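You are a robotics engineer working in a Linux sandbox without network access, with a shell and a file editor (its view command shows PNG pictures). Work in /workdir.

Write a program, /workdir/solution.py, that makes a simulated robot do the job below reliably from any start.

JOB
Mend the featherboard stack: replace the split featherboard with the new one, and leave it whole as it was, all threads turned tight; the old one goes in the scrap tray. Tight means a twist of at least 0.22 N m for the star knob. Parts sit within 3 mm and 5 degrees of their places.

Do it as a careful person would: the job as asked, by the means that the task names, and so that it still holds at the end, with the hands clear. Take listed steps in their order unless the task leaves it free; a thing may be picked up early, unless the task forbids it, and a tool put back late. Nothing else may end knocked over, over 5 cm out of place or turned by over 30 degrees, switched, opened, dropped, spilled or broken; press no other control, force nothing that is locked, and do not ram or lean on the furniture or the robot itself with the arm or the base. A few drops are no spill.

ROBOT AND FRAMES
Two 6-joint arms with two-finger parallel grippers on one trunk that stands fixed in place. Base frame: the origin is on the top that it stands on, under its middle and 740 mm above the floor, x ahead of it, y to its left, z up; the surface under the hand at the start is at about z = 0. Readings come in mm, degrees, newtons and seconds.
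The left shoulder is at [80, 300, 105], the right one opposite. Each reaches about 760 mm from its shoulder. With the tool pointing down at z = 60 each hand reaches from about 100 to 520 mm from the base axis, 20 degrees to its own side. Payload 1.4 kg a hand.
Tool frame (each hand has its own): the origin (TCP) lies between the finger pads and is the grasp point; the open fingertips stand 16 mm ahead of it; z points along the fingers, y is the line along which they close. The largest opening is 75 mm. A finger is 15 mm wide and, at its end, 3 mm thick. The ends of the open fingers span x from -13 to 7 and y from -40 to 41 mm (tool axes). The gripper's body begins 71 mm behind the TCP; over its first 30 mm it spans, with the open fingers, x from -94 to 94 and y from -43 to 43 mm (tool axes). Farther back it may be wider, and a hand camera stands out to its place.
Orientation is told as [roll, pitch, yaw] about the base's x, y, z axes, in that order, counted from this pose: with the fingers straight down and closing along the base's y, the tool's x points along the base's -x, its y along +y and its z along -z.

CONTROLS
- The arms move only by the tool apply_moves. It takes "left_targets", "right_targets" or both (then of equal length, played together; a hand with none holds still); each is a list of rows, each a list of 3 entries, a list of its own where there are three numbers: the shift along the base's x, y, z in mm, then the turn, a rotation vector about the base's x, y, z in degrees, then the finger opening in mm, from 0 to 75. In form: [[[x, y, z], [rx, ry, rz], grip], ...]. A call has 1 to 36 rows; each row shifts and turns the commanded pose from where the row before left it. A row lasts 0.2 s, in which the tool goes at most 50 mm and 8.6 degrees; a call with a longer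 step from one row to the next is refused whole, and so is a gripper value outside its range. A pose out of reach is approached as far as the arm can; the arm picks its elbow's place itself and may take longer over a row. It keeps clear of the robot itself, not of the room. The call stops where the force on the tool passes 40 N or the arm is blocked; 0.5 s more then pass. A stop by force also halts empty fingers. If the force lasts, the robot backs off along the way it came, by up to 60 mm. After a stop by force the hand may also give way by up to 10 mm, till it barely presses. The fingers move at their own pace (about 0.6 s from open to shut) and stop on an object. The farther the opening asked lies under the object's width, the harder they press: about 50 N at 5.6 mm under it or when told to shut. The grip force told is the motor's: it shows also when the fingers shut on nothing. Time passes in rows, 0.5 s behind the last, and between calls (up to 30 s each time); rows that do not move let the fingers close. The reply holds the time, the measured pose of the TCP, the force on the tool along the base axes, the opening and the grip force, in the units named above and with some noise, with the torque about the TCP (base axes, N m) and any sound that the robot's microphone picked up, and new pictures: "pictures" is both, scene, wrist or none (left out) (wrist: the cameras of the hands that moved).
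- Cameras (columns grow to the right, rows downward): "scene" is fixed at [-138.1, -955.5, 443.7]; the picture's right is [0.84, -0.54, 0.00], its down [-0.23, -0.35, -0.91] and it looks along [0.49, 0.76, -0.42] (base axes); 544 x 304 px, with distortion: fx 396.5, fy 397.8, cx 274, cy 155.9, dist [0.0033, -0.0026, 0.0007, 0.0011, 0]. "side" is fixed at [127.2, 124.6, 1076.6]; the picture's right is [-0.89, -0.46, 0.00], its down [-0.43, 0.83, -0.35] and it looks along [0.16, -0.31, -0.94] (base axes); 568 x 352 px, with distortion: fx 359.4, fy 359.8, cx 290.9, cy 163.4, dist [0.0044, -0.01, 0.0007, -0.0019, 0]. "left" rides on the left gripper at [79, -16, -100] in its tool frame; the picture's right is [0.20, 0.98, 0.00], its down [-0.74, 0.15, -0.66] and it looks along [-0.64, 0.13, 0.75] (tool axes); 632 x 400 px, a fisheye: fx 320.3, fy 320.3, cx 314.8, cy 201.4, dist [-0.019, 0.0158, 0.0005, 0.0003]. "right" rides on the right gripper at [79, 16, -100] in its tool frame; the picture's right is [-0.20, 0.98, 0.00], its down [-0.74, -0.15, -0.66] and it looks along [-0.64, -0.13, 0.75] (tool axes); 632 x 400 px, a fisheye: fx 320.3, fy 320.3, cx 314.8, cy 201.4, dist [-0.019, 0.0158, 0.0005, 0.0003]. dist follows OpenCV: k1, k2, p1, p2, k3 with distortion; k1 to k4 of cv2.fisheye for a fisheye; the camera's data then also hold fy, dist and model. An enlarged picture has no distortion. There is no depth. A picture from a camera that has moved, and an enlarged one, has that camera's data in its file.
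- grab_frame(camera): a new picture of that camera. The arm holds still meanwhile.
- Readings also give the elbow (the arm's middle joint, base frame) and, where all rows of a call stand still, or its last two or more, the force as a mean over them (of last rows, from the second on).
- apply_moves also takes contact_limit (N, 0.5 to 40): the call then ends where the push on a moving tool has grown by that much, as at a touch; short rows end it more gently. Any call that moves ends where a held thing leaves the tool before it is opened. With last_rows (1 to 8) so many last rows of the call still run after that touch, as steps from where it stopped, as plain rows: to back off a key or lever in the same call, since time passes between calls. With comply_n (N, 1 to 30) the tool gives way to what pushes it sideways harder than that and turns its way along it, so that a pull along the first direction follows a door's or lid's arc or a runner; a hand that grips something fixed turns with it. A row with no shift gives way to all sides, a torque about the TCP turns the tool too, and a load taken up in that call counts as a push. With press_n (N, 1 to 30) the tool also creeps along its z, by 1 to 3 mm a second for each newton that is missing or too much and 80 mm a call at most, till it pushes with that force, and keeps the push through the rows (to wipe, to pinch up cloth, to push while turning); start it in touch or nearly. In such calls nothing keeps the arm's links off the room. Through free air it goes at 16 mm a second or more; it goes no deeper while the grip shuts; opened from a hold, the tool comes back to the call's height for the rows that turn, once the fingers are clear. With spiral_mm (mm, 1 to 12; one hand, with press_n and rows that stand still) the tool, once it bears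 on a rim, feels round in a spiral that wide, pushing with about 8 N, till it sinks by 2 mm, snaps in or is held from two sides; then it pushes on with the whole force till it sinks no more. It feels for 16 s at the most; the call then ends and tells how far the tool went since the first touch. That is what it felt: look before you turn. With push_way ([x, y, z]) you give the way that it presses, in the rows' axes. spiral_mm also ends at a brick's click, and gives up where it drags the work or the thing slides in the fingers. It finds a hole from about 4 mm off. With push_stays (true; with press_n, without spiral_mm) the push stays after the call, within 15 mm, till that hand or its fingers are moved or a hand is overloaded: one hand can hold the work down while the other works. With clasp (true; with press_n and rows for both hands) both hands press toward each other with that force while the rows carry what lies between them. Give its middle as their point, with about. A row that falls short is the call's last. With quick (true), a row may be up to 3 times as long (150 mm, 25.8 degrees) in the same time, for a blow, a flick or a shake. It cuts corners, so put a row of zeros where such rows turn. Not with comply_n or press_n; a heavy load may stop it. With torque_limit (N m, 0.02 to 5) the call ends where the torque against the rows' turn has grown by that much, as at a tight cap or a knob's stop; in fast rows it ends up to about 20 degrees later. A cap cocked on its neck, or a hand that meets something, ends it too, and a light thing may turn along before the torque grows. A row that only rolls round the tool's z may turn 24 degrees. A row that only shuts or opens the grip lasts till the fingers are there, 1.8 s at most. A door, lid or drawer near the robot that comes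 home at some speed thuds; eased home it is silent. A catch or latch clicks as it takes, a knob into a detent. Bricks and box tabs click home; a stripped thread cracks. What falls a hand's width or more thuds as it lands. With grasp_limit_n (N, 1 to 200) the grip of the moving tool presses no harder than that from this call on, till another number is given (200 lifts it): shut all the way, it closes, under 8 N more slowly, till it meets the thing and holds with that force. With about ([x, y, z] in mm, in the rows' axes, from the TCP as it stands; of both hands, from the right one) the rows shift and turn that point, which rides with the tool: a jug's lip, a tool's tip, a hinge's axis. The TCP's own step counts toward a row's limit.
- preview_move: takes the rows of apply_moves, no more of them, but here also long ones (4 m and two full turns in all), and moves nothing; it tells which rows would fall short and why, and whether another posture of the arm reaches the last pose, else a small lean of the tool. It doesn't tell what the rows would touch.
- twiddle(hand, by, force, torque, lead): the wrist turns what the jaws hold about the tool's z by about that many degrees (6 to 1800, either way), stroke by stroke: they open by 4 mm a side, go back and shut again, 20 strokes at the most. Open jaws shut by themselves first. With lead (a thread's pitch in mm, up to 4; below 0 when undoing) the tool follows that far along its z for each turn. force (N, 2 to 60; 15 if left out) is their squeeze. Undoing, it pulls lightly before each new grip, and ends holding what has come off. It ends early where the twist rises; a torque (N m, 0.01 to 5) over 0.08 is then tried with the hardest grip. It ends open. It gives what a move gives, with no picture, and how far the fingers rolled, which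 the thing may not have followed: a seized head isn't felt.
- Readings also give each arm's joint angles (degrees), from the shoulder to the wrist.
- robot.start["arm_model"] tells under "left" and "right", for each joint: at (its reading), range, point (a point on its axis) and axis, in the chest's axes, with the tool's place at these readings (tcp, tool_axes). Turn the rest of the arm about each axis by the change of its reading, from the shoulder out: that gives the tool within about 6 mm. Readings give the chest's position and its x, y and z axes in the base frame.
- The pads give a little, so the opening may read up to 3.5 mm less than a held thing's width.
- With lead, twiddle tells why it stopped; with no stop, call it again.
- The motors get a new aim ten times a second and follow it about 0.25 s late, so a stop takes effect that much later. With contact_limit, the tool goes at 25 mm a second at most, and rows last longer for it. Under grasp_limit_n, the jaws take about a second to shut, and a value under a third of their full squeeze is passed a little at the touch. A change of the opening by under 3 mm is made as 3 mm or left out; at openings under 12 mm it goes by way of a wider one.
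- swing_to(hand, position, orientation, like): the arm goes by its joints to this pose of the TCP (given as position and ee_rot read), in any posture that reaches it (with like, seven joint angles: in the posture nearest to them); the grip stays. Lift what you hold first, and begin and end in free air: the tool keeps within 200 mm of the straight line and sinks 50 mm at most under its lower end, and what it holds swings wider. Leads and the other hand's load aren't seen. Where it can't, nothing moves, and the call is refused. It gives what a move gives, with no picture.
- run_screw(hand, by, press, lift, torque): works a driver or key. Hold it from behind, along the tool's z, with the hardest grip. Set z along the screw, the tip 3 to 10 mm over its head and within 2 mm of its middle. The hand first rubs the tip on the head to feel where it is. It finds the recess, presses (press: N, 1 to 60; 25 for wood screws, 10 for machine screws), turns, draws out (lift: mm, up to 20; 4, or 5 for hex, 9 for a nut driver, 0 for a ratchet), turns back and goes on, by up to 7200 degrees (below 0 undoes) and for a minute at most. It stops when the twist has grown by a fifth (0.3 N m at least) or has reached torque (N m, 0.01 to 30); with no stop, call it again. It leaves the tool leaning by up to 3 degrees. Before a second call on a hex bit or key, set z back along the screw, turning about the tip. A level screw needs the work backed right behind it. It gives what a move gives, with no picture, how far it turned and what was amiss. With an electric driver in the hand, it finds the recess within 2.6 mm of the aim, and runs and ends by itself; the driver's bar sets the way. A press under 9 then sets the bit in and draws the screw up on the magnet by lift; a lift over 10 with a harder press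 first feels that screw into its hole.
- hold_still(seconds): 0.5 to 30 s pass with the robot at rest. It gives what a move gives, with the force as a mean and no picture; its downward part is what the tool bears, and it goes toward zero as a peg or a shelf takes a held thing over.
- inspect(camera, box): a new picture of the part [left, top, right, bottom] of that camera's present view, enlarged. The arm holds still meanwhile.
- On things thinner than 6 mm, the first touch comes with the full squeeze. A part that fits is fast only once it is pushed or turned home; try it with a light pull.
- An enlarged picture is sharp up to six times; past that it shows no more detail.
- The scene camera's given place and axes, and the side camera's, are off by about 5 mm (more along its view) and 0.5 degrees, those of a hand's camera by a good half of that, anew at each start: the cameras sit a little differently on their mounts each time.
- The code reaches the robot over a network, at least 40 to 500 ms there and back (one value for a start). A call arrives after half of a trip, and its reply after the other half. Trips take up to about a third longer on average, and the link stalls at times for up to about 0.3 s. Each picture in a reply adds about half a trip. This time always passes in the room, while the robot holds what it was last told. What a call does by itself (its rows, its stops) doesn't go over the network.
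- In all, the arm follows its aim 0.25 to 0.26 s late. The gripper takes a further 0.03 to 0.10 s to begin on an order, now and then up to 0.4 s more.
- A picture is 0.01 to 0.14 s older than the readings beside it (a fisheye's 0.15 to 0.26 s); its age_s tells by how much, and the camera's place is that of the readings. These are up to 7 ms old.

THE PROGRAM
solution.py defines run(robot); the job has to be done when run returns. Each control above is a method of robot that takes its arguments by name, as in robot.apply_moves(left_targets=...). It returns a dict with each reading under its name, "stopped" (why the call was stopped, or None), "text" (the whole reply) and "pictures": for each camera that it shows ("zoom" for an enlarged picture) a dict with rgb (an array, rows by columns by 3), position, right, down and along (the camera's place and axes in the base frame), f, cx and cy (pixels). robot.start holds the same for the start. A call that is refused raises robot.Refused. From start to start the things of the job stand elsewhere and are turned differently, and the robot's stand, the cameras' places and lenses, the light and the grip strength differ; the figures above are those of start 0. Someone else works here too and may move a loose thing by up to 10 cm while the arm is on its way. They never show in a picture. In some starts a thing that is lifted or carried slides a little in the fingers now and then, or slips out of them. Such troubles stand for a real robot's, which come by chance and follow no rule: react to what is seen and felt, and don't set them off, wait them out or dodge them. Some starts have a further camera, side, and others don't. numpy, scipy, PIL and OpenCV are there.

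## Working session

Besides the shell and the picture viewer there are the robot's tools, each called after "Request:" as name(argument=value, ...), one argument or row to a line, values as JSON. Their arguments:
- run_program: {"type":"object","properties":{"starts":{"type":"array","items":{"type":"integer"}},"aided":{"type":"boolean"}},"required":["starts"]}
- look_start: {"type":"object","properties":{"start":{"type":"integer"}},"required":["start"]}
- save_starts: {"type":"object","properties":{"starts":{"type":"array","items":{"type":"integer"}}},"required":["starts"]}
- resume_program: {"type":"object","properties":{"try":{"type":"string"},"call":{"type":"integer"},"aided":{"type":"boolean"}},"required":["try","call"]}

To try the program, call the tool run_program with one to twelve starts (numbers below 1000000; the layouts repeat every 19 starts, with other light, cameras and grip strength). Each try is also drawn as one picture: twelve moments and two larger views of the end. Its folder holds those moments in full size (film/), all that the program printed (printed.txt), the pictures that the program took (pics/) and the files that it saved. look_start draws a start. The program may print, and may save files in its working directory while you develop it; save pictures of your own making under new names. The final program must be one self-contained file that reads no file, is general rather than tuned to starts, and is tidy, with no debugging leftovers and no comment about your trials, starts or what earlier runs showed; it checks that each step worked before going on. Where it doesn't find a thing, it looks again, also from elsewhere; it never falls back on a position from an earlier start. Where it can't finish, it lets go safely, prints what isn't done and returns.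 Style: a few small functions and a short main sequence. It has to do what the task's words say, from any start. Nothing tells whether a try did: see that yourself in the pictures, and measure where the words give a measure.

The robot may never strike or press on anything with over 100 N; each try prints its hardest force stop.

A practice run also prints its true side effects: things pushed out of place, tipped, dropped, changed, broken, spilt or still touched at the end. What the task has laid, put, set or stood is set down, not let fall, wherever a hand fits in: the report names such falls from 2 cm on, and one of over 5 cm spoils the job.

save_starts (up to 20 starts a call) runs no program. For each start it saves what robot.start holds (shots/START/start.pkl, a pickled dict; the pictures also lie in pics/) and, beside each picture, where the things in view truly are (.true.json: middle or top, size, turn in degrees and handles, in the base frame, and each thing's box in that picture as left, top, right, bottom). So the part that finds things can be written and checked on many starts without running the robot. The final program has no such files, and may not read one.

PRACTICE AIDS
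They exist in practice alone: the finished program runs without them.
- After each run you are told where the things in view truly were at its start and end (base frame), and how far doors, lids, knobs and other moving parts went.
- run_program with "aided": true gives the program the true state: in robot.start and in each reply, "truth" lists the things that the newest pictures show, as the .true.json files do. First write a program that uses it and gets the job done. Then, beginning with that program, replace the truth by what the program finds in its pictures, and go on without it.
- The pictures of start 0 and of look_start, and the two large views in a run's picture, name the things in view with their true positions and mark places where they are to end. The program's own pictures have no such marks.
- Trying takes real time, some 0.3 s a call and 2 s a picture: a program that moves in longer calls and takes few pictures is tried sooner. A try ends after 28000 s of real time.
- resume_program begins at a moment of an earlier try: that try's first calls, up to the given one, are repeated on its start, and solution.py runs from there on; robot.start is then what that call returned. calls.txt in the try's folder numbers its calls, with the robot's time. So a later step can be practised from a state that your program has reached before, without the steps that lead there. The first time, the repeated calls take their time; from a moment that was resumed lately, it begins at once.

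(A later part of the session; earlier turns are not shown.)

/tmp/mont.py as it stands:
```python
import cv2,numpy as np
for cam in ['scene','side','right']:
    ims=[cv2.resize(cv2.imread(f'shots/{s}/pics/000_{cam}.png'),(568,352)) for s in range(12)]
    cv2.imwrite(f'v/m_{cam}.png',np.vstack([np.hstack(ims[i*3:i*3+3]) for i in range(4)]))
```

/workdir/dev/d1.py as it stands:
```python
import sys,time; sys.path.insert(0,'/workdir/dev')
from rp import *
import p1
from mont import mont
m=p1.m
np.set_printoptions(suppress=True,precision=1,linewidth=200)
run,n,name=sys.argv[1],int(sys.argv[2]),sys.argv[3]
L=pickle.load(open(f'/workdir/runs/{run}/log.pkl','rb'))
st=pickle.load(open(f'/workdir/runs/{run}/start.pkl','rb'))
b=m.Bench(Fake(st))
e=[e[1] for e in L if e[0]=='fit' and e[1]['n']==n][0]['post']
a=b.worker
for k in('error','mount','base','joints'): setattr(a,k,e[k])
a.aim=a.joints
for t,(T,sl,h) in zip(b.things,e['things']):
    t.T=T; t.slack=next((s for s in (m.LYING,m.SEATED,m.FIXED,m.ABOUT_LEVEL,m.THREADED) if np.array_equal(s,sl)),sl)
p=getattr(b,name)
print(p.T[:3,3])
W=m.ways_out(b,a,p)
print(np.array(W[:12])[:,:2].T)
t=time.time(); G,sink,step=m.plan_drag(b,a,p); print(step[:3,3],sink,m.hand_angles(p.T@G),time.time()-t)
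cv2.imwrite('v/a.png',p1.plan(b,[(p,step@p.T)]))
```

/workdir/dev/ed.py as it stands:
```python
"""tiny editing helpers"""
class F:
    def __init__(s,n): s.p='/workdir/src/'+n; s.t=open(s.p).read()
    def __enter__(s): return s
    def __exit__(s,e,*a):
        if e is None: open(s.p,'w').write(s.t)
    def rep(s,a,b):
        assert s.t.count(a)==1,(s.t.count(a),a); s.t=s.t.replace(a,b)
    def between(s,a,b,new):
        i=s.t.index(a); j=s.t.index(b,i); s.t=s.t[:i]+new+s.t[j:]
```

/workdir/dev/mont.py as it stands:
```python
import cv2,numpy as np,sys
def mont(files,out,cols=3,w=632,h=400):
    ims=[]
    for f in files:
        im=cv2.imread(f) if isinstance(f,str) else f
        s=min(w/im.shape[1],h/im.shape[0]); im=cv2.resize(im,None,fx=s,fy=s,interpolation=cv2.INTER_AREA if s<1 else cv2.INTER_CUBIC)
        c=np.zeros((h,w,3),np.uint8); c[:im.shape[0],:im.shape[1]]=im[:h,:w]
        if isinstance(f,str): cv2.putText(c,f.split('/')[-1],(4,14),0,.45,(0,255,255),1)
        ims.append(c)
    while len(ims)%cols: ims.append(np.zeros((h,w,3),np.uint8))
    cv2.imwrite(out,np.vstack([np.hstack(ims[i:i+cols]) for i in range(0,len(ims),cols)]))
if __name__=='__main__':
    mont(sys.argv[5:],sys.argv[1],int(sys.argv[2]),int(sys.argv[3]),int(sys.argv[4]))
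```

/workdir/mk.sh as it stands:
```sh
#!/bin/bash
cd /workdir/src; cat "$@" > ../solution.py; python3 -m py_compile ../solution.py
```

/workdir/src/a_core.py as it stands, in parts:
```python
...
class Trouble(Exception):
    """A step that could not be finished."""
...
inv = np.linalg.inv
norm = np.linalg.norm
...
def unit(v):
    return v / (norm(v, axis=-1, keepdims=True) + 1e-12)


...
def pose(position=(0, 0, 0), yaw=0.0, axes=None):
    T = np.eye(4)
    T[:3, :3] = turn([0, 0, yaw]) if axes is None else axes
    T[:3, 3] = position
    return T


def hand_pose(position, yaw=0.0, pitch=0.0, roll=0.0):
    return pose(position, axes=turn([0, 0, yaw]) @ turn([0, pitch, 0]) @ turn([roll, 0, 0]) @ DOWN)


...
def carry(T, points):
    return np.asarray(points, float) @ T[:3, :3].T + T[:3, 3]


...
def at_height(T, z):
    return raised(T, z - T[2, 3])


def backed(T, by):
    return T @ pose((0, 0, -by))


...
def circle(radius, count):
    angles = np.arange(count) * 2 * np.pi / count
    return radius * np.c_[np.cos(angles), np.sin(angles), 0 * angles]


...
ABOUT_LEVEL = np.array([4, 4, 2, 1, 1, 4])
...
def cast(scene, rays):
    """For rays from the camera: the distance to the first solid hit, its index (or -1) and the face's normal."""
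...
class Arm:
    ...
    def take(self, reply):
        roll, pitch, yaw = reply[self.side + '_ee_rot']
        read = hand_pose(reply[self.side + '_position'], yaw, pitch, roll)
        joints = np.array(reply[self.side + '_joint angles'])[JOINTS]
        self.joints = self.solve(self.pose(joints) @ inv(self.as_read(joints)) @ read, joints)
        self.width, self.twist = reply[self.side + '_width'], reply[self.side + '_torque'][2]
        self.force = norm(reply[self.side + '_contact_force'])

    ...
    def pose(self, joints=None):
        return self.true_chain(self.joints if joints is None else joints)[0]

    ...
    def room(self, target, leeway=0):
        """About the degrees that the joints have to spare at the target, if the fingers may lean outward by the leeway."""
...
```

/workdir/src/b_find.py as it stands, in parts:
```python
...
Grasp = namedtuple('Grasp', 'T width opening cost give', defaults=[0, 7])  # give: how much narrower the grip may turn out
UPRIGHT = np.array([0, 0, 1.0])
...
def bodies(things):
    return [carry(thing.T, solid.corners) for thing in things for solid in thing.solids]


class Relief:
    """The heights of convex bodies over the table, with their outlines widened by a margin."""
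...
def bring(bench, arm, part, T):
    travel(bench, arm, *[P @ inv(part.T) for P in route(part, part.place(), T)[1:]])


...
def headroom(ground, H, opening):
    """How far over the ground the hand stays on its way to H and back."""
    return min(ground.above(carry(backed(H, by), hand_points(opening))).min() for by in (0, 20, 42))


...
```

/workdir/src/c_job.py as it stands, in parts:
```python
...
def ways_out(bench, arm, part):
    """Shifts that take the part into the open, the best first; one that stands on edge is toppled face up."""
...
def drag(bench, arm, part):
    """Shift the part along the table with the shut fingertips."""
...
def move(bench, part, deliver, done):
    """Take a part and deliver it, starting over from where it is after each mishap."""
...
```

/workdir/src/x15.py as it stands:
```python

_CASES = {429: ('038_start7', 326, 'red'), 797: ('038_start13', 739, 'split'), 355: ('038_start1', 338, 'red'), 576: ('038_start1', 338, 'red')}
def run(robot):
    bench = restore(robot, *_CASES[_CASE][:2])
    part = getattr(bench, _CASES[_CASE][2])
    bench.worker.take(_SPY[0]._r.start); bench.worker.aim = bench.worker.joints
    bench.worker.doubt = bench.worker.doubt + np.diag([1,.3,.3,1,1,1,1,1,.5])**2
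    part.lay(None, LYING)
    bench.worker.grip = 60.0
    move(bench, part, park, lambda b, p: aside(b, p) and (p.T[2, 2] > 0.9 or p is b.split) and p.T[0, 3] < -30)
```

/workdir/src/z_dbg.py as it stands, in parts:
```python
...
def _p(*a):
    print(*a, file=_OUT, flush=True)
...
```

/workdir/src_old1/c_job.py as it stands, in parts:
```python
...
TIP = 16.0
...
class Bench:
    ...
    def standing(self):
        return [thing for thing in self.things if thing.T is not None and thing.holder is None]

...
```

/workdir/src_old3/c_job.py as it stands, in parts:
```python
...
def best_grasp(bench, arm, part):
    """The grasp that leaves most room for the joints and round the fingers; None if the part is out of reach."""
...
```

Request:
run_program(
  starts=[213,214,215,216,217,218,219,220,221,222],
  aided=true,
)

```text
start 213: the program ran to its end; ended at 2024 s after 1089 calls; force stops 0; side effects: none; picture: runs/047_start213/film.png
truly, at the start (base frame, mm): new featherboard middle [315.0, -58.0, 7.0], turned 135.0 degrees; spacer block middle [350.0, -250.0, 29.0], turned -90.0 degrees; red featherboard middle [359.0, -250.0, 45.0], turned -90.0 degrees; clamp bar middle [350.0, -250.0, 56.0], turned -90.0 degrees; star knob middle [350.0, -210.0, 73.0], turned -90.0 degrees; star knob middle [350.0, -290.0, 73.0], turned -90.0 degrees; split featherboard middle [359.0, -250.0, 13.0], turned -90.0 degrees; scrap tray top [345.0, -540.0, 4.0], turned -90.0 degrees; scrap tray middle [345.0, -540.0, 16.0], turned -90.0 degrees; leaflet middle [673.0, -224.0, 133.0], turned -94.0 degrees
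truly, at the end (base frame, mm): new featherboard middle [359.0, -250.0, 13.0], turned -89.0 degrees; spacer block middle [350.0, -250.0, 29.0], turned -90.0 degrees; red featherboard middle [359.0, -250.0, 45.0], turned -90.0 degrees; clamp bar middle [350.0, -249.0, 56.0], turned -90.0 degrees; star knob middle [350.0, -210.0, 73.0], turned 70.0 degrees; star knob middle [350.0, -290.0, 73.0], turned -128.0 degrees; split featherboard middle [345.0, -540.0, 11.0], turned 89.0 degrees; scrap tray top [345.0, -540.0, 4.0], turned -90.0 degrees; scrap tray middle [345.0, -540.0, 16.0], turned -90.0 degrees; leaflet middle [673.0, -224.0, 133.0], turned -94.0 degrees
The stack is mended and the split featherboard is in the scrap tray.

start 214: the program ran to its end; ended at 1666 s after 917 calls; force stops 0; side effects: none; picture: runs/047_start214/film.png
truly, at the start (base frame, mm): new featherboard middle [254.0, -32.0, 7.0], turned -57.0 degrees; spacer block middle [350.0, -250.0, 29.0], turned -90.0 degrees; red featherboard middle [359.0, -250.0, 45.0], turned -90.0 degrees; clamp bar middle [350.0, -250.0, 56.0], turned -90.0 degrees; star knob middle [350.0, -210.0, 73.0], turned -90.0 degrees; star knob middle [350.0, -290.0, 73.0], turned -90.0 degrees; split featherboard middle [359.0, -250.0, 13.0], turned -90.0 degrees; scrap tray top [345.0, -540.0, 4.0], turned -90.0 degrees; scrap tray middle [345.0, -540.0, 16.0], turned -90.0 degrees; leaflet middle [685.0, -232.0, 133.0], turned -86.0 degrees
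truly, at the end (base frame, mm): new featherboard middle [359.0, -250.0, 13.0], turned -90.0 degrees; spacer block middle [350.0, -249.0, 29.0], turned -90.0 degrees; red featherboard middle [359.0, -251.0, 45.0], turned -90.0 degrees; clamp bar middle [350.0, -251.0, 56.0], turned -90.0 degrees; star knob middle [350.0, -210.0, 73.0], turned -80.0 degrees; star knob middle [350.0, -290.0, 73.0], turned -127.0 degrees; split featherboard middle [343.0, -546.0, 11.0], turned -89.0 degrees; scrap tray top [344.0, -546.0, 4.0], turned -88.0 degrees; scrap tray middle [344.0, -546.0, 16.0], turned -88.0 degrees; leaflet middle [685.0, -232.0, 133.0], turned -86.0 degrees
The stack is mended and the split featherboard is in the scrap tray.

start 215: the program ran to its end; ended at 1724 s after 948 calls; force stops 0; side effects: none; picture: runs/047_start215/film.png
truly, at the start (base frame, mm): new featherboard middle [291.0, -17.0, 7.0], turned -26.0 degrees; spacer block middle [350.0, -200.0, 29.0], turned -90.0 degrees; red featherboard middle [359.0, -200.0, 45.0], turned -90.0 degrees; clamp bar middle [350.0, -200.0, 56.0], turned -90.0 degrees; star knob middle [350.0, -160.0, 73.0], turned -90.0 degrees; star knob middle [350.0, -240.0, 73.0], turned -90.0 degrees; split featherboard middle [359.0, -200.0, 13.0], turned -90.0 degrees; scrap tray top [345.0, -490.0, 4.0], turned -90.0 degrees; scrap tray middle [345.0, -490.0, 16.0], turned -90.0 degrees; leaflet middle [664.0, -188.0, 133.0], turned -94.0 degrees
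truly, at the end (base frame, mm): new featherboard middle [359.0, -200.0, 13.0], turned -90.0 degrees; spacer block middle [350.0, -200.0, 29.0], turned -90.0 degrees; red featherboard middle [359.0, -200.0, 45.0], turned -90.0 degrees; clamp bar middle [350.0, -200.0, 56.0], turned -90.0 degrees; star knob middle [350.0, -160.0, 73.0], turned 166.0 degrees; star knob middle [350.0, -240.0, 73.0], turned -117.0 degrees; split featherboard middle [345.0, -487.0, 11.0], turned 90.0 degrees; scrap tray top [345.0, -490.0, 4.0], turned -90.0 degrees; scrap tray middle [345.0, -490.0, 16.0], turned -90.0 degrees; leaflet middle [664.0, -188.0, 133.0], turned -94.0 degrees
The stack is mended and the split featherboard is in the scrap tray.

start 216: the program ran to its end; ended at 1806 s after 1044 calls; force stops 0; side effects: none; picture: runs/047_start216/film.png
truly, at the start (base frame, mm): new featherboard middle [284.0, -52.0, 7.0], turned 171.0 degrees; spacer block middle [350.0, -250.0, 29.0], turned -90.0 degrees; red featherboard middle [359.0, -250.0, 45.0], turned -90.0 degrees; clamp bar middle [350.0, -250.0, 56.0], turned -90.0 degrees; star knob middle [350.0, -210.0, 73.0], turned -90.0 degrees; star knob middle [350.0, -290.0, 73.0], turned -90.0 degrees; split featherboard middle [359.0, -250.0, 13.0], turned -90.0 degrees; scrap tray top [345.0, -540.0, 4.0], turned -90.0 degrees; scrap tray middle [345.0, -540.0, 16.0], turned -90.0 degrees; leaflet middle [691.0, -283.0, 133.0], turned -92.0 degrees
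truly, at the end (base frame, mm): new featherboard middle [360.0, -249.0, 13.0], turned -90.0 degrees; spacer block middle [350.0, -250.0, 29.0], turned -91.0 degrees; red featherboard middle [359.0, -250.0, 45.0], turned -90.0 degrees; clamp bar middle [351.0, -251.0, 56.0], turned -90.0 degrees; star knob middle [350.0, -210.0, 73.0], turned 69.0 degrees; star knob middle [350.0, -290.0, 73.0], turned -128.0 degrees; split featherboard middle [345.0, -543.0, 11.0], turned -89.0 degrees; scrap tray top [345.0, -540.0, 4.0], turned -90.0 degrees; scrap tray middle [345.0, -540.0, 16.0], turned -90.0 degrees; leaflet middle [691.0, -283.0, 133.0], turned -92.0 degrees
The stack is mended and the split featherboard is in the scrap tray.

start 217: the program ran to its end; ended at 1763 s after 919 calls; force stops 0; side effects: none; picture: runs/047_start217/film.png
truly, at the start (base frame, mm): new featherboard middle [217.0, -26.0, 7.0], turned -73.0 degrees; spacer block middle [350.0, -300.0, 29.0], turned -90.0 degrees; red featherboard middle [359.0, -300.0, 45.0], turned -90.0 degrees; clamp bar middle [350.0, -300.0, 56.0], turned -90.0 degrees; star knob middle [350.0, -260.0, 73.0], turned -90.0 degrees; star knob middle [350.0, -340.0, 73.0], turned -90.0 degrees; split featherboard middle [359.0, -300.0, 13.0], turned -90.0 degrees; scrap tray top [345.0, -590.0, 4.0], turned -90.0 degrees; leaflet middle [670.0, -319.0, 133.0], turned -95.0 degrees; scrap tray middle [345.0, -590.0, 16.0], turned -90.0 degrees
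truly, at the end (base frame, mm): new featherboard middle [359.0, -300.0, 13.0], turned -90.0 degrees; spacer block middle [350.0, -300.0, 29.0], turned -91.0 degrees; red featherboard middle [359.0, -299.0, 45.0], turned -90.0 degrees; clamp bar middle [351.0, -300.0, 56.0], turned -90.0 degrees; star knob middle [350.0, -260.0, 73.0], turned 60.0 degrees; star knob middle [350.0, -340.0, 73.0], turned -137.0 degrees; split featherboard middle [344.0, -590.0, 11.0], turned -90.0 degrees; scrap tray top [345.0, -590.0, 4.0], turned -90.0 degrees; scrap tray middle [345.0, -590.0, 16.0], turned -90.0 degrees; leaflet middle [670.0, -319.0, 133.0], turned -95.0 degrees
The stack is mended and the split featherboard is in the scrap tray.

start 218: the program ran to its end; ended at 1817 s after 918 calls; force stops 0; side effects: none; picture: runs/047_start218/film.png
truly, at the start (base frame, mm): new featherboard middle [278.0, -64.0, 7.0], turned 84.0 degrees; spacer block middle [350.0, -250.0, 29.0], turned -90.0 degrees; red featherboard middle [359.0, -250.0, 45.0], turned -90.0 degrees; clamp bar middle [350.0, -250.0, 56.0], turned -90.0 degrees; star knob middle [350.0, -210.0, 73.0], turned -90.0 degrees; star knob middle [350.0, -290.0, 73.0], turned -90.0 degrees; split featherboard middle [359.0, -250.0, 13.0], turned -90.0 degrees; scrap tray top [345.0, -540.0, 4.0], turned -90.0 degrees; scrap tray middle [345.0, -540.0, 16.0], turned -90.0 degrees; leaflet middle [678.0, -240.0, 133.0], turned -103.0 degrees
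truly, at the end (base frame, mm): new featherboard middle [359.0, -250.0, 13.0], turned -90.0 degrees; spacer block middle [351.0, -249.0, 29.0], turned -90.0 degrees; red featherboard middle [360.0, -250.0, 45.0], turned -90.0 degrees; clamp bar middle [351.0, -250.0, 56.0], turned -90.0 degrees; star knob middle [350.0, -210.0, 73.0], turned -111.0 degrees; star knob middle [350.0, -290.0, 73.0], turned -8.0 degrees; split featherboard middle [343.0, -542.0, 11.0], turned 90.0 degrees; scrap tray top [344.0, -540.0, 4.0], turned -90.0 degrees; scrap tray middle [344.0, -540.0, 16.0], turned -90.0 degrees; leaflet middle [678.0, -240.0, 133.0], turned -103.0 degrees
The stack is mended and the split featherboard is in the scrap tray.

start 219: the program ran to its end; ended at 2011 s after 1175 calls; force stops 0; side effects: none; picture: runs/047_start219/film.png
truly, at the start (base frame, mm): new featherboard middle [211.0, -80.0, 7.0], turned -166.0 degrees; spacer block middle [350.0, -200.0, 29.0], turned -90.0 degrees; red featherboard middle [359.0, -200.0, 45.0], turned -90.0 degrees; clamp bar middle [350.0, -200.0, 56.0], turned -90.0 degrees; star knob middle [350.0, -160.0, 73.0], turned -90.0 degrees; star knob middle [350.0, -240.0, 73.0], turned -90.0 degrees; split featherboard middle [359.0, -200.0, 13.0], turned -90.0 degrees; scrap tray top [345.0, -490.0, 4.0], turned -90.0 degrees; scrap tray middle [345.0, -490.0, 16.0], turned -90.0 degrees; leaflet middle [663.0, -190.0, 133.0], turned -81.0 degrees
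truly, at the end (base frame, mm): new featherboard middle [359.0, -200.0, 13.0], turned -90.0 degrees; spacer block middle [350.0, -200.0, 29.0], turned -90.0 degrees; red featherboard middle [359.0, -200.0, 45.0], turned -90.0 degrees; clamp bar middle [350.0, -201.0, 56.0], turned -90.0 degrees; star knob middle [350.0, -160.0, 73.0], turned -39.0 degrees; star knob middle [350.0, -240.0, 73.0], turned -149.0 degrees; split featherboard middle [344.0, -493.0, 11.0], turned -89.0 degrees; scrap tray top [344.0, -493.0, 4.0], turned -89.0 degrees; scrap tray middle [344.0, -493.0, 16.0], turned -89.0 degrees; leaflet middle [663.0, -190.0, 133.0], turned -81.0 degrees
The stack is mended and the split featherboard is in the scrap tray.

start 220: the program ran to its end; ended at 1691 s after 807 calls; force stops 0; side effects: none; picture: runs/047_start220/film.png
truly, at the start (base frame, mm): new featherboard middle [321.0, 16.0, 7.0], turned 137.0 degrees; spacer block middle [350.0, -250.0, 29.0], turned -90.0 degrees; red featherboard middle [359.0, -250.0, 45.0], turned -90.0 degrees; clamp bar middle [350.0, -250.0, 56.0], turned -90.0 degrees; star knob middle [350.0, -210.0, 73.0], turned -90.0 degrees; star knob middle [350.0, -290.0, 73.0], turned -90.0 degrees; split featherboard middle [359.0, -250.0, 13.0], turned -90.0 degrees; scrap tray top [345.0, -540.0, 4.0], turned -90.0 degrees; leaflet middle [656.0, -239.0, 133.0], turned -92.0 degrees; scrap tray middle [345.0, -540.0, 16.0], turned -90.0 degrees
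truly, at the end (base frame, mm): new featherboard middle [360.0, -250.0, 13.0], turned -90.0 degrees; spacer block middle [351.0, -249.0, 29.0], turned -90.0 degrees; red featherboard middle [359.0, -250.0, 45.0], turned -91.0 degrees; clamp bar middle [351.0, -250.0, 56.0], turned -90.0 degrees; star knob middle [350.0, -210.0, 73.0], turned 71.0 degrees; star knob middle [350.0, -290.0, 73.0], turned -97.0 degrees; split featherboard middle [346.0, -537.0, 11.0], turned -90.0 degrees; scrap tray top [345.0, -540.0, 4.0], turned -90.0 degrees; scrap tray middle [345.0, -540.0, 16.0], turned -90.0 degrees; leaflet middle [656.0, -239.0, 133.0], turned -92.0 degrees
The stack is mended and the split featherboard is in the scrap tray.

start 221: the program ran to its end; ended at 1655 s after 948 calls; force stops 0; side effects: none; picture: runs/047_start221/film.png
truly, at the start (base frame, mm): new featherboard middle [261.0, -4.0, 7.0], turned -178.0 degrees; spacer block middle [350.0, -300.0, 29.0], turned -90.0 degrees; red featherboard middle [359.0, -300.0, 45.0], turned -90.0 degrees; clamp bar middle [350.0, -300.0, 56.0], turned -90.0 degrees; star knob middle [350.0, -260.0, 73.0], turned -90.0 degrees; star knob middle [350.0, -340.0, 73.0], turned -90.0 degrees; split featherboard middle [359.0, -300.0, 13.0], turned -90.0 degrees; scrap tray top [345.0, -590.0, 4.0], turned -90.0 degrees; leaflet middle [686.0, -339.0, 133.0], turned -89.0 degrees; scrap tray middle [345.0, -590.0, 16.0], turned -90.0 degrees
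truly, at the end (base frame, mm): new featherboard middle [359.0, -300.0, 13.0], turned -90.0 degrees; spacer block middle [350.0, -301.0, 29.0], turned -90.0 degrees; red featherboard middle [359.0, -299.0, 45.0], turned -90.0 degrees; clamp bar middle [351.0, -300.0, 56.0], turned -90.0 degrees; star knob middle [350.0, -260.0, 73.0], turned 27.0 degrees; star knob middle [350.0, -340.0, 73.0], turned 102.0 degrees; split featherboard middle [349.0, -597.0, 11.0], turned -90.0 degrees; scrap tray top [348.0, -596.0, 4.0], turned -90.0 degrees; scrap tray middle [348.0, -596.0, 16.0], turned -90.0 degrees; leaflet middle [686.0, -339.0, 133.0], turned -89.0 degrees
The stack is mended and the split featherboard is in the scrap tray.

start 222: the program ran to its end; ended at 1430 s after 829 calls; force stops 0; side effects: none; picture: runs/047_start222/film.png
truly, at the start (base frame, mm): new featherboard middle [211.0, -59.0, 7.0], turned 168.0 degrees; spacer block middle [350.0, -250.0, 29.0], turned -90.0 degrees; red featherboard middle [359.0, -250.0, 45.0], turned -90.0 degrees; clamp bar middle [350.0, -250.0, 56.0], turned -90.0 degrees; star knob middle [350.0, -210.0, 73.0], turned -90.0 degrees; star knob middle [350.0, -290.0, 73.0], turned -90.0 degrees; split featherboard middle [359.0, -250.0, 13.0], turned -90.0 degrees; scrap tray top [345.0, -540.0, 4.0], turned -90.0 degrees; scrap tray middle [345.0, -540.0, 16.0], turned -90.0 degrees; leaflet middle [693.0, -254.0, 133.0], turned -91.0 degrees
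truly, at the end (base frame, mm): new featherboard middle [359.0, -250.0, 13.0], turned -90.0 degrees; spacer block middle [350.0, -249.0, 29.0], turned -90.0 degrees; red featherboard middle [359.0, -249.0, 45.0], turned -90.0 degrees; clamp bar middle [350.0, -251.0, 56.0], turned -90.0 degrees; star knob middle [350.0, -210.0, 73.0], turned -110.0 degrees; star knob middle [350.0, -290.0, 73.0], turned 22.0 degrees; split featherboard middle [343.0, -541.0, 11.0], turned -90.0 degrees; scrap tray top [345.0, -540.0, 4.0], turned -90.0 degrees; scrap tray middle [345.0, -540.0, 16.0], turned -90.0 degrees; leaflet middle [693.0, -254.0, 133.0], turned -91.0 degrees
The stack is mended and the split featherboard is in the scrap tray.
```

```bash
cd /workdir; for s in 213 214 215 216 217 218 219 220 221 222; do echo "$s drops $(grep -c 'FORCED DROP' runs/047_start$s/dbg.txt) real $(grep -c 'held thing left' runs/047_start$s/dbg.txt) drags $(grep -c '> drag' runs/047_start$s/dbg.txt) | $(grep 'tighten True' runs/047_start$s/dbg.txt | awk '{printf "%s@%s ", $3,$5}')"; done; cat runs/047_start*/dbg.txt | grep "^! " | sed 's/^! [a-z_]*: //; s/the [a-z]* featherboard/X/; s/the clamp bar/X/; s/the star knob/X/; s/the spacer/X/' | sort | uniq -c | sort -rn; cat runs/047_start*/dbg.txt | grep "STOPPED" | sed 's/.*STOPPED: //; s/row [0-9]*//' | cut -c1-90 | sort | uniq -c | sort -rn
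```

```text
213 drops 14 real 0 drags 2 | 0.57@60.0 0.58@60.0 0.56@59.9 
214 drops 12 real 0 drags 0 | 0.55@61.1 0.66@61.1 0.59@59.7 
215 drops 13 real 1 drags 0 | 0.59@60.4 0.55@60.0 0.67@60.4 
216 drops 14 real 2 drags 2 | 0.56@61.1 0.59@61.1 0.62@59.0 
217 drops 14 real 1 drags 0 | 0.61@61.1 0.62@60.4 0.65@58.7 
218 drops 12 real 1 drags 0 | 0.71@60.0 0.62@60.3 0.57@59.7 
219 drops 18 real 1 drags 1 | 0.61@61.1 0.56@60.8 0.6@59.6 
220 drops 6 real 0 drags 5 | 0.61@60.0 0.55@60.0 0.61@59.2 
221 drops 12 real 2 drags 1 | 0.57@60.1 0.59@60.0 0.56@59.0 
222 drops 10 real 0 drags 0 | 0.6@60.4 0.55@60.0 0.6@59.4 
    188 the right arm stopped short
     25 X slipped out
      8 stopped in  (right hand): the held thing left the tool; the commanded pose is now the meas
```

```bash
cd /workdir && python3 dev/ep.py 047_start213 047_start216 047_start219 047_start220 047_start221 | grep "==\|DRAG\|HAND" | sed 's/! the right arm stopped short//g' | cut -c1-520
```

```text
== 047_start213
FORCED DROP split  c391 width 0 |  (-55 -2 9) t1/0 e3 REGR DRAG (-56 37 8) t1/0 e1 REGR PICK
FORCED DROP new  c487 width 0 |  (-56 13 16) t20/19 e1 REGR DRAG (-56 116 7) t0/0 e0 PICK
== 047_start216
FORCED DROP clamp bar c189 width 0 |  (-38 20 4) t0/0 e1 REGR DRAG (-61 -82 4) t0/0 e2 PICK
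FORCED DROP red  c636 width 0 |  (-51 2 7) t0/0 e0 REGR DRAG (-70 -20 7) t0/0 e1 PICK
== 047_start219
FORCED DROP spacer c545 width 0 |  (-135 52 18) t90/90 e1 REGR DRAG (-152 51 9) t0/180 e1 PICK REGR PICK
== 047_start220
FORCED DROP red  c441 width 0 |  (-39 2 25) t47/47 e1 REGR DRAG (-39 4 26) t48/47 e1 REGR DRAG (-37 4 27) t50/49 e1 REGR DRAG (-34 4 27) t54/53 e1 REGR DRAG (-32 4 29) t59/59 e1 REGR DRAG (-38 3 29) t90/90 e1 (-38 4 29) t90/90 e1 REGR PICK REGR PICK (-125 -304 7) t0/0 e1 PICK PICK PICK PICK
== 047_start221
FORCED DROP clamp bar c186 width 0 |  (-35 6 4) t0/0 e0 REGR DRAG (-67 -15 4) t0/0 e1 PICK
```

```bash
cd /workdir && python3 dev/lg.py 047_start220 441 560 | grep -v "> regrasp" | cut -c1-150; for n in $(grep -A1 "> drag" runs/047_start220/dbg.txt | grep "  look" | awk '{print $2}'); do python3 dev/d1.py 047_start220 $n red; done
```

```text
  FORCED DROP red c441 width 0 L103
! slip_over: the right arm stopped short L103
< find mid (-39 2 25) tilt 47 TRUE (-39 2 26 yaw 0 tilt 47) c452 L107 (1 fails)
> drag red (-40 2 14 0 -47 0) c452 L107
< find mid (-39 4 26) tilt 48 TRUE (-38 4 26 yaw 0 tilt 47) c462 L111
> drag red (-40 4 15 0 -48 0) c462 L111
< find mid (-37 4 27) tilt 50 TRUE (-37 4 26 yaw 0 tilt 49) c472 L115
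> drag red (-38 4 15 0 -50 0) c472 L115
< find mid (-34 4 27) tilt 54 TRUE (-34 4 27 yaw 0 tilt 53) c483 L119 (1 fails)
> drag red (-34 3 16 0 -54 0) c483 L119
< find mid (-32 4 29) tilt 59 TRUE (-31 4 29 yaw 0 tilt 59) c493 L123
> drag red (-30 4 18 0 -59 0) c493 L123
< find mid (-38 3 29) tilt 90 TRUE (-37 4 29 yaw -1 tilt 90) c503 L127 (1 fails)
< find mid (-38 4 29) tilt 90 TRUE (-37 4 29 yaw -1 tilt 90) c514 L131 (2 fails)
> pick red (-30 4 20 -1 -90 0) c514 L131
> park red (-31 4 66 -43 -90 42) c524 L135
< set_down mid (-45 -119 65) tilt 90 TRUE (-45 -119 65 yaw 31 tilt 90) c531 L137
> pick red (-34 -124 65 -90 0 121) c531 L137
> park red (-36 -120 104 -90 -1 121) c542 L141
< set_down mid (-125 -306 7) tilt 0 TRUE (-124 -304 7 yaw -180 tilt 0) c549 L143
< find mid (-125 -304 7) tilt 0 TRUE (-124 -304 7 yaw -180 tilt 0) c555 L146
> pick red (-116 -304 0 0 0 180) c555 L146
[-39.8   1.7  14.8]
[[-53.  -39.  -22.5 -37.5 -31.8 -38.8 -43.5 -55.  -28.5 -19.4 -22.5 -19.4]
 [ 53.   22.5  39.   65.   31.8 144.9  11.6  95.3 106.3  72.4 -39.  -72.4]]
[-22.5 -39.    0. ] 12 [ 0.  0. -0.] 0.9910516738891602
[-39.4   4.3  14.9]
[[-53.  -39.  -22.5 -37.5 -31.8 -38.8 -43.5 -55.  -28.5 -22.5 -19.4 -19.4]
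 [ 53.   22.5  39.   65.   31.8 144.9  11.6  95.3 106.3 -39.   72.4 -72.4]]
[-22.5 -39.    0. ] 12 [-0.  0. -0.] 0.9992728233337402
[-37.5   4.   15. ]
[[-53.  -39.  -22.5 -37.5 -43.5 -31.8 -38.8 -55.  -28.5 -22.5 -19.4 -19.4]
 [ 53.   22.5  39.   65.   11.6  31.8 144.9  95.3 106.3 -39.   72.4 -72.4]]
[-22.5 -39.    0. ] 12 [0. 0. 0.] 1.006758213043213
[-33.9   3.4  15.7]
[[-43.5 -43.5 -39.  -45.  -72.4 -65.  -39.  -53.  -75.  -31.8 -77.8 -31.8]
 [ 11.6 -11.6  22.5   0.   19.4  37.5 -22.5  53.    0.   31.8  77.8 -31.8]]
[-45.   0.   0.] 12 [-0.  0.  0.] 1.0182905197143555
[-30.    3.7  17.1]
[[-43.5 -43.5 -45.  -39.  -72.4 -65.  -39.  -75.  -53.  -31.8 -31.8 -72.4]
 [ 11.6 -11.6   0.   22.5  19.4  37.5 -22.5   0.   53.   31.8 -31.8 -19.4]]
[-45.   0.   0.] 12 [80.  0.  0.] 0.9217596054077148
```

```bash
cd /workdir && python3 - <<'E'
import sys; sys.path.insert(0,'dev')
from ed import F
with F('c_job.py') as f:
    f.between("def touches(","def drag(",'''def pointing_at(tips):
    """Poses of the shut hand, upright and leaning, with its fingertips at a point."""
    leans = [(0, 0), *circle(28, 8)[:, :2], *circle(54, 8)[:, :2]]
    return [backed(hand_pose(tips, yaw, pitch, roll), TIP) for yaw in range(0, 360, 20) for pitch, roll in leans]


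def on_top(part, step):
    """Hand poses just over the part's top, low down since a part that leans would wedge; and how far to sink."""
    heart, offsets = carry(part.T, part.heart), np.r_[circle(0, 1), circle(part.size / 8, 8)]
    eye = heart + 900 * UPRIGHT
    rays = unit(heart + offsets - eye)
    tops = eye + rays * np.minimum(cast([(solid, pose(-eye) @ part.T) for solid in part.solids], rays)[0], 2000)[:, None]
    return pointing_at(tops[np.argmin(np.abs(tops[:, 2]) + norm(offsets, axis=1) / 5)] + 2 * UPRIGHT), 12


def from_behind(part, step):
    """Hand poses from which to push the part by a step, and how far to sink."""
    heart, own = carry(part.T, part.heart), Relief(bodies([part]), 2)
    rear = ((carry(part.T, part.corners) - heart) @ unit(step)).min()
    return [H for H in pointing_at(heart + (rear - 11) * unit(step)) if headroom(own, H, 0) > 0.5], 3


def plan_drag(bench, arm, part):
    """The best touch, how far to sink from it, and the step; a part that stays propped up is pushed every other time."""
    def free(H, step):
        way = [pose(share * step) @ H for share in np.linspace(1, 0, 6)]
        return all(headroom(ground, T, 0) > 0.5 for T in way) and arm.room(way[0]) > 2

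    ground = Relief(bodies(bench.standing(part)), 1)
    means = (from_behind, on_top) if part.slack is ABOUT_LEVEL and len(part.failed) % 2 else (on_top, from_behind)
    for touches, step in product(means, ways_out(bench, arm, part)[:40]):
        hands, sink = touches(part, step)
        touch = best_grasp(bench, arm, part, [Grasp(inv(part.T) @ H, 0, 0) for H in hands if free(H, step)])
        if touch:
            return touch.T, sink, pose(step)
    raise Trouble(f'the {part.name} is out of reach')


''')
E
sed -i 's/^p=getattr(b,name)/p=getattr(b,name); p.failed=[np.eye(4)]*int(sys.argv[4]) if len(sys.argv)>4 else []/' dev/d1.py;  python3 dev/d1.py 047_start220 108 red 1; python3 dev/d1.py 041_start7 5 red 1;  python3 dev/d1.py 041_start7 13 red 1; ls runs/047_start220/state*; grep -n "CHECKPOINT" runs/047_start220/dbg.txt | head -12
```

```text
[-39.8   1.7  14.8]
[[-53.  -39.  -22.5 -37.5 -31.8 -38.8 -43.5 -55.  -28.5 -19.4 -22.5 -19.4]
 [ 53.   22.5  39.   65.   31.8 144.9  11.6  95.3 106.3  72.4 -39.  -72.4]]
[-19.4  72.4   0. ] 3 [-100.    19.8   19.8] 1.219573974609375
[ 54.9 -45.8  22.6]
[[   0.    -0.     0.    -0.     0.   -75.   -38.8  -28.5   -0.     0.     0.   -55. ]
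 [ 200.   -75.   150.   -45.   110.  -129.9 -144.9 -106.3 -110.    45.    75.   -95.3]]
[ -0. -75.   0.] 3 [80.  0.  0.] 0.45005083084106445
[54.6 52.9 22.9]
[[   0.     0.  -100.     0.   -51.8  -28.5  -38.8    0.   -75.    -0.     0.   -55. ]
 [ 110.   150.   173.2  200.   193.2  106.3  144.9   75.   129.9 -200.    45.    95.3]]
[  0. 110.   0.] 3 [-80.   0.   0.] 0.29462528228759766
runs/047_start220/state173.pkl
runs/047_start220/state190.pkl
runs/047_start220/state207.pkl
runs/047_start220/state228.pkl
runs/047_start220/state23.pkl
runs/047_start220/state315.pkl
runs/047_start220/state381.pkl
runs/047_start220/state407.pkl
runs/047_start220/state578.pkl
runs/047_start220/state610.pkl
runs/047_start220/state701.pkl
runs/047_start220/state791.pkl
runs/047_start220/state98.pkl
21:CHECKPOINT survey 23
31:CHECKPOINT star knob 98
40:CHECKPOINT star knob 173
51:CHECKPOINT clamp bar 190
62:CHECKPOINT red featherboard 207
73:CHECKPOINT spacer 228
149:CHECKPOINT apart 315
203:CHECKPOINT new featherboard 381
217:CHECKPOINT spacer 407
400:CHECKPOINT red featherboard 578
414:CHECKPOINT clamp bar 610
429:CHECKPOINT knob 701
```

```bash
cd /workdir && sed -i "s/^_CASES = {/_CASES = {441: ('047_start220', 407, 'red'), /" src/x15.py && ./mk.sh a_core.py b_find.py c_job.py x15.py z_dbg.py; echo "_CASE = 441; _CAP[0]=2" >> solution.py
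```

```text
(no output)
```

Request:
resume_program(
  try="047_start220",
  call=441,
  aided=true,
)

```text
start 220: the program ran to its end; ended at 1012 s after 63 calls; force stops 0; side effects: none; picture: runs/048_start220/film.png
truly, at the start (base frame, mm): new featherboard middle [321.0, 16.0, 7.0], turned 137.0 degrees; spacer block middle [350.0, -250.0, 29.0], turned -90.0 degrees; red featherboard middle [359.0, -250.0, 45.0], turned -90.0 degrees; clamp bar middle [350.0, -250.0, 56.0], turned -90.0 degrees; star knob middle [350.0, -210.0, 73.0], turned -90.0 degrees; star knob middle [350.0, -290.0, 73.0], turned -90.0 degrees; split featherboard middle [359.0, -250.0, 13.0], turned -90.0 degrees; scrap tray top [345.0, -540.0, 4.0], turned -90.0 degrees; leaflet middle [656.0, -239.0, 133.0], turned -92.0 degrees; scrap tray middle [345.0, -540.0, 16.0], turned -90.0 degrees
truly, at the end (base frame, mm): new featherboard middle [360.0, -250.0, 13.0], turned -90.0 degrees; spacer block middle [351.0, -249.0, 29.0], turned -90.0 degrees; red featherboard middle [231.0, 40.0, 7.0], turned -91.0 degrees; clamp bar middle [241.0, -400.0, 4.0], turned -90.0 degrees; star knob middle [390.0, -110.0, 13.0], turned 89.0 degrees; star knob middle [391.0, -390.0, 13.0], turned 90.0 degrees; split featherboard middle [346.0, -537.0, 11.0], turned -90.0 degrees; scrap tray top [345.0, -540.0, 4.0], turned -90.0 degrees
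```

```bash
cd /workdir && python3 dev/lg.py 048_start220 0 100 | cut -c1-120; grep -n "checkpoint" src/[abc]_*.py
```

```text
< find mid (-39 2 26) tilt 48 TRUE (-39 2 26 yaw 0 tilt 47) c11 L4 (1 fails)
> regrasp red (-40 1 15 0 -48 0) c11 L4
> drag red (-40 1 15 0 -48 0) c11 L4
< find mid (-37 4 27) tilt 51 TRUE (-36 4 27 yaw 0 tilt 50) c23 L8
> regrasp red (-37 4 16 0 -51 0) c23 L8
> drag red (-37 4 16 0 -51 0) c23 L8
< find mid (-53 19 7) tilt 0 TRUE (-52 19 7 yaw 0 tilt 0) c34 L12 (1 fails)
> regrasp red (-62 19 0 0 0 0) c34 L12
> drag red (-62 19 0 0 0 0) c34 L12
< find mid (-122 137 7) tilt 0 TRUE (-122 138 7 yaw 1 tilt 0) c45 L16
> pick red (-130 137 0 0 0 1) c45 L16
> park red (-132 135 39 0 0 2) c56 L20
< set_down mid (-122 290 7) tilt 0 TRUE (-119 290 7 yaw -1 tilt 0) c63 L22
src/c_job.py:465:        checkpoint(bench, part.name)
src/c_job.py:472:        checkpoint(bench, part.name)
src/c_job.py:475:        checkpoint(bench, 'knob')
src/c_job.py:484:    checkpoint(bench, 'survey')
src/c_job.py:487:    checkpoint(bench, 'apart')
```

```bash
cd /workdir && cat > src/x17.py <<'E'

_bu = build_up; _n = [0]
def build_up(bench, parts):
    _n[0] += 1
    if _n[0] == 1:
        _p('FIRST ROUND', _bu(bench, parts), [k.T[2, 3] for k in bench.knobs]); return False
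    if bench.worker.base[1, 3] < 275:
        return _bu(bench, parts)
    move(bench, parts[0], stack, seated); take(bench, parts[1]); bring(bench, bench.worker, parts[1], at_height(parts[1].seat, 90))
    raise Trouble('this is a test')
E
./mk.sh a_core.py b_find.py c_job.py z_dbg.py x17.py
```

```text
(no output)
```

Request:
run_program(
  starts=[223,224,217,221],
  aided=true,
)

```text
start 223: the program ran to its end; ended at 1457 s after 803 calls; force stops 0; side effects: none; picture: runs/049_start223/film.png
truly, at the start (base frame, mm): new featherboard middle [261.0, -29.0, 7.0], turned 80.0 degrees; spacer block middle [350.0, -250.0, 29.0], turned -90.0 degrees; red featherboard middle [359.0, -250.0, 45.0], turned -90.0 degrees; clamp bar middle [350.0, -250.0, 56.0], turned -90.0 degrees; star knob middle [350.0, -210.0, 73.0], turned -90.0 degrees; star knob middle [350.0, -290.0, 73.0], turned -90.0 degrees; split featherboard middle [359.0, -250.0, 13.0], turned -90.0 degrees; scrap tray top [345.0, -540.0, 4.0], turned -90.0 degrees; scrap tray middle [345.0, -540.0, 16.0], turned -90.0 degrees; leaflet middle [677.0, -248.0, 133.0], turned -97.0 degrees
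truly, at the end (base frame, mm): new featherboard middle [359.0, -250.0, 13.0], turned -90.0 degrees; spacer block middle [350.0, -250.0, 29.0], turned -90.0 degrees; red featherboard middle [415.0, -245.0, 17.0], turned -90.0 degrees; clamp bar middle [361.0, -71.0, 4.0], turned -60.0 degrees; star knob middle [210.0, -161.0, 13.0], turned -120.0 degrees; star knob middle [231.0, -519.0, 13.0], turned 0.0 degrees; split featherboard middle [345.0, -539.0, 11.0], turned -90.0 degrees; scrap tray top [345.0, -540.0, 4.0], turned -90.0 degrees; scrap tray middle [345.0, -540.0, 16.0], turned -90.0 degrees; leaflet middle [677.0, -248.0, 133.0], turned -97.0 degrees
Not done: this is a test.
The red featherboard is not in its place.
The clamp bar is not in its place.
The star knob is not in its place.
The star knob is not in its place.

start 224: the program ran to its end; ended at 1961 s after 1086 calls; force stops 0; side effects: none; picture: runs/049_start224/film.png
truly, at the start (base frame, mm): new featherboard middle [372.0, 81.0, 7.0], turned 85.0 degrees; spacer block middle [350.0, -200.0, 29.0], turned -90.0 degrees; red featherboard middle [359.0, -200.0, 45.0], turned -90.0 degrees; clamp bar middle [350.0, -200.0, 56.0], turned -90.0 degrees; star knob middle [350.0, -160.0, 73.0], turned -90.0 degrees; star knob middle [350.0, -240.0, 73.0], turned -90.0 degrees; split featherboard middle [359.0, -200.0, 13.0], turned -90.0 degrees; scrap tray top [345.0, -490.0, 4.0], turned -90.0 degrees; scrap tray middle [345.0, -490.0, 16.0], turned -90.0 degrees; leaflet middle [688.0, -183.0, 133.0], turned -87.0 degrees
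truly, at the end (base frame, mm): new featherboard middle [360.0, -199.0, 13.0], turned -90.0 degrees; spacer block middle [351.0, -200.0, 29.0], turned -90.0 degrees; red featherboard middle [359.0, -200.0, 45.0], turned -90.0 degrees; clamp bar middle [350.0, -200.0, 56.0], turned -90.0 degrees; star knob middle [350.0, -160.0, 73.0], turned -161.0 degrees; star knob middle [350.0, -240.0, 73.0], turned 62.0 degrees; split featherboard middle [344.0, -492.0, 11.0], turned 90.0 degrees; scrap tray top [345.0, -490.0, 4.0], turned -90.0 degrees; scrap tray middle [345.0, -490.0, 16.0], turned -90.0 degrees; leaflet middle [688.0, -183.0, 133.0], turned -87.0 degrees
The stack is mended and the split featherboard is in the scrap tray.

start 217: the program ran to its end; ended at 1582 s after 788 calls; force stops 0; side effects: none; picture: runs/049_start217/film.png
truly, at the start (base frame, mm): new featherboard middle [217.0, -26.0, 7.0], turned -73.0 degrees; spacer block middle [350.0, -300.0, 29.0], turned -90.0 degrees; red featherboard middle [359.0, -300.0, 45.0], turned -90.0 degrees; clamp bar middle [350.0, -300.0, 56.0], turned -90.0 degrees; star knob middle [350.0, -260.0, 73.0], turned -90.0 degrees; star knob middle [350.0, -340.0, 73.0], turned -90.0 degrees; split featherboard middle [359.0, -300.0, 13.0], turned -90.0 degrees; scrap tray top [345.0, -590.0, 4.0], turned -90.0 degrees; leaflet middle [670.0, -319.0, 133.0], turned -95.0 degrees; scrap tray middle [345.0, -590.0, 16.0], turned -90.0 degrees
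truly, at the end (base frame, mm): new featherboard middle [359.0, -299.0, 13.0], turned -90.0 degrees; spacer block middle [350.0, -300.0, 29.0], turned -90.0 degrees; red featherboard middle [406.0, -295.0, 19.0], turned -90.0 degrees; clamp bar middle [241.0, -489.0, 4.0], turned -90.0 degrees; star knob middle [210.0, -230.0, 13.0], turned -120.0 degrees; star knob middle [379.0, -440.0, 13.0], turned 30.0 degrees; split featherboard middle [345.0, -592.0, 11.0], turned -90.0 degrees; scrap tray top [345.0, -590.0, 4.0], turned -90.0 degrees; scrap tray middle [345.0, -590.0, 16.0], turned -90.0 degrees; leaflet middle [670.0, -319.0, 133.0], turned -95.0 degrees
Not done: this is a test.
The red featherboard is not in its place.
The clamp bar is not in its place.
The star knob is not in its place.
The star knob is not in its place.

start 221: the program ran to its end; ended at 1490 s after 818 calls; force stops 0; side effects: none; picture: runs/049_start221/film.png
truly, at the start (base frame, mm): new featherboard middle [261.0, -4.0, 7.0], turned -178.0 degrees; spacer block middle [350.0, -300.0, 29.0], turned -90.0 degrees; red featherboard middle [359.0, -300.0, 45.0], turned -90.0 degrees; clamp bar middle [350.0, -300.0, 56.0], turned -90.0 degrees; star knob middle [350.0, -260.0, 73.0], turned -90.0 degrees; star knob middle [350.0, -340.0, 73.0], turned -90.0 degrees; split featherboard middle [359.0, -300.0, 13.0], turned -90.0 degrees; scrap tray top [345.0, -590.0, 4.0], turned -90.0 degrees; leaflet middle [686.0, -339.0, 133.0], turned -89.0 degrees; scrap tray middle [345.0, -590.0, 16.0], turned -90.0 degrees
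truly, at the end (base frame, mm): new featherboard middle [359.0, -299.0, 13.0], turned -90.0 degrees; spacer block middle [350.0, -300.0, 29.0], turned -90.0 degrees; red featherboard middle [413.0, -306.0, 17.0], turned -90.0 degrees; clamp bar middle [380.0, -119.0, 4.0], turned -90.0 degrees; star knob middle [210.0, -211.0, 13.0], turned -120.0 degrees; star knob middle [381.0, -440.0, 13.0], turned 32.0 degrees; split featherboard middle [345.0, -593.0, 11.0], turned -90.0 degrees; scrap tray top [345.0, -590.0, 4.0], turned -90.0 degrees; scrap tray middle [345.0, -590.0, 16.0], turned -90.0 degrees; leaflet middle [686.0, -339.0, 133.0], turned -89.0 degrees
Not done: this is a test.
The red featherboard is not in its place.
The clamp bar is not in its place.
The star knob is not in its place.
The star knob is not in its place.
```

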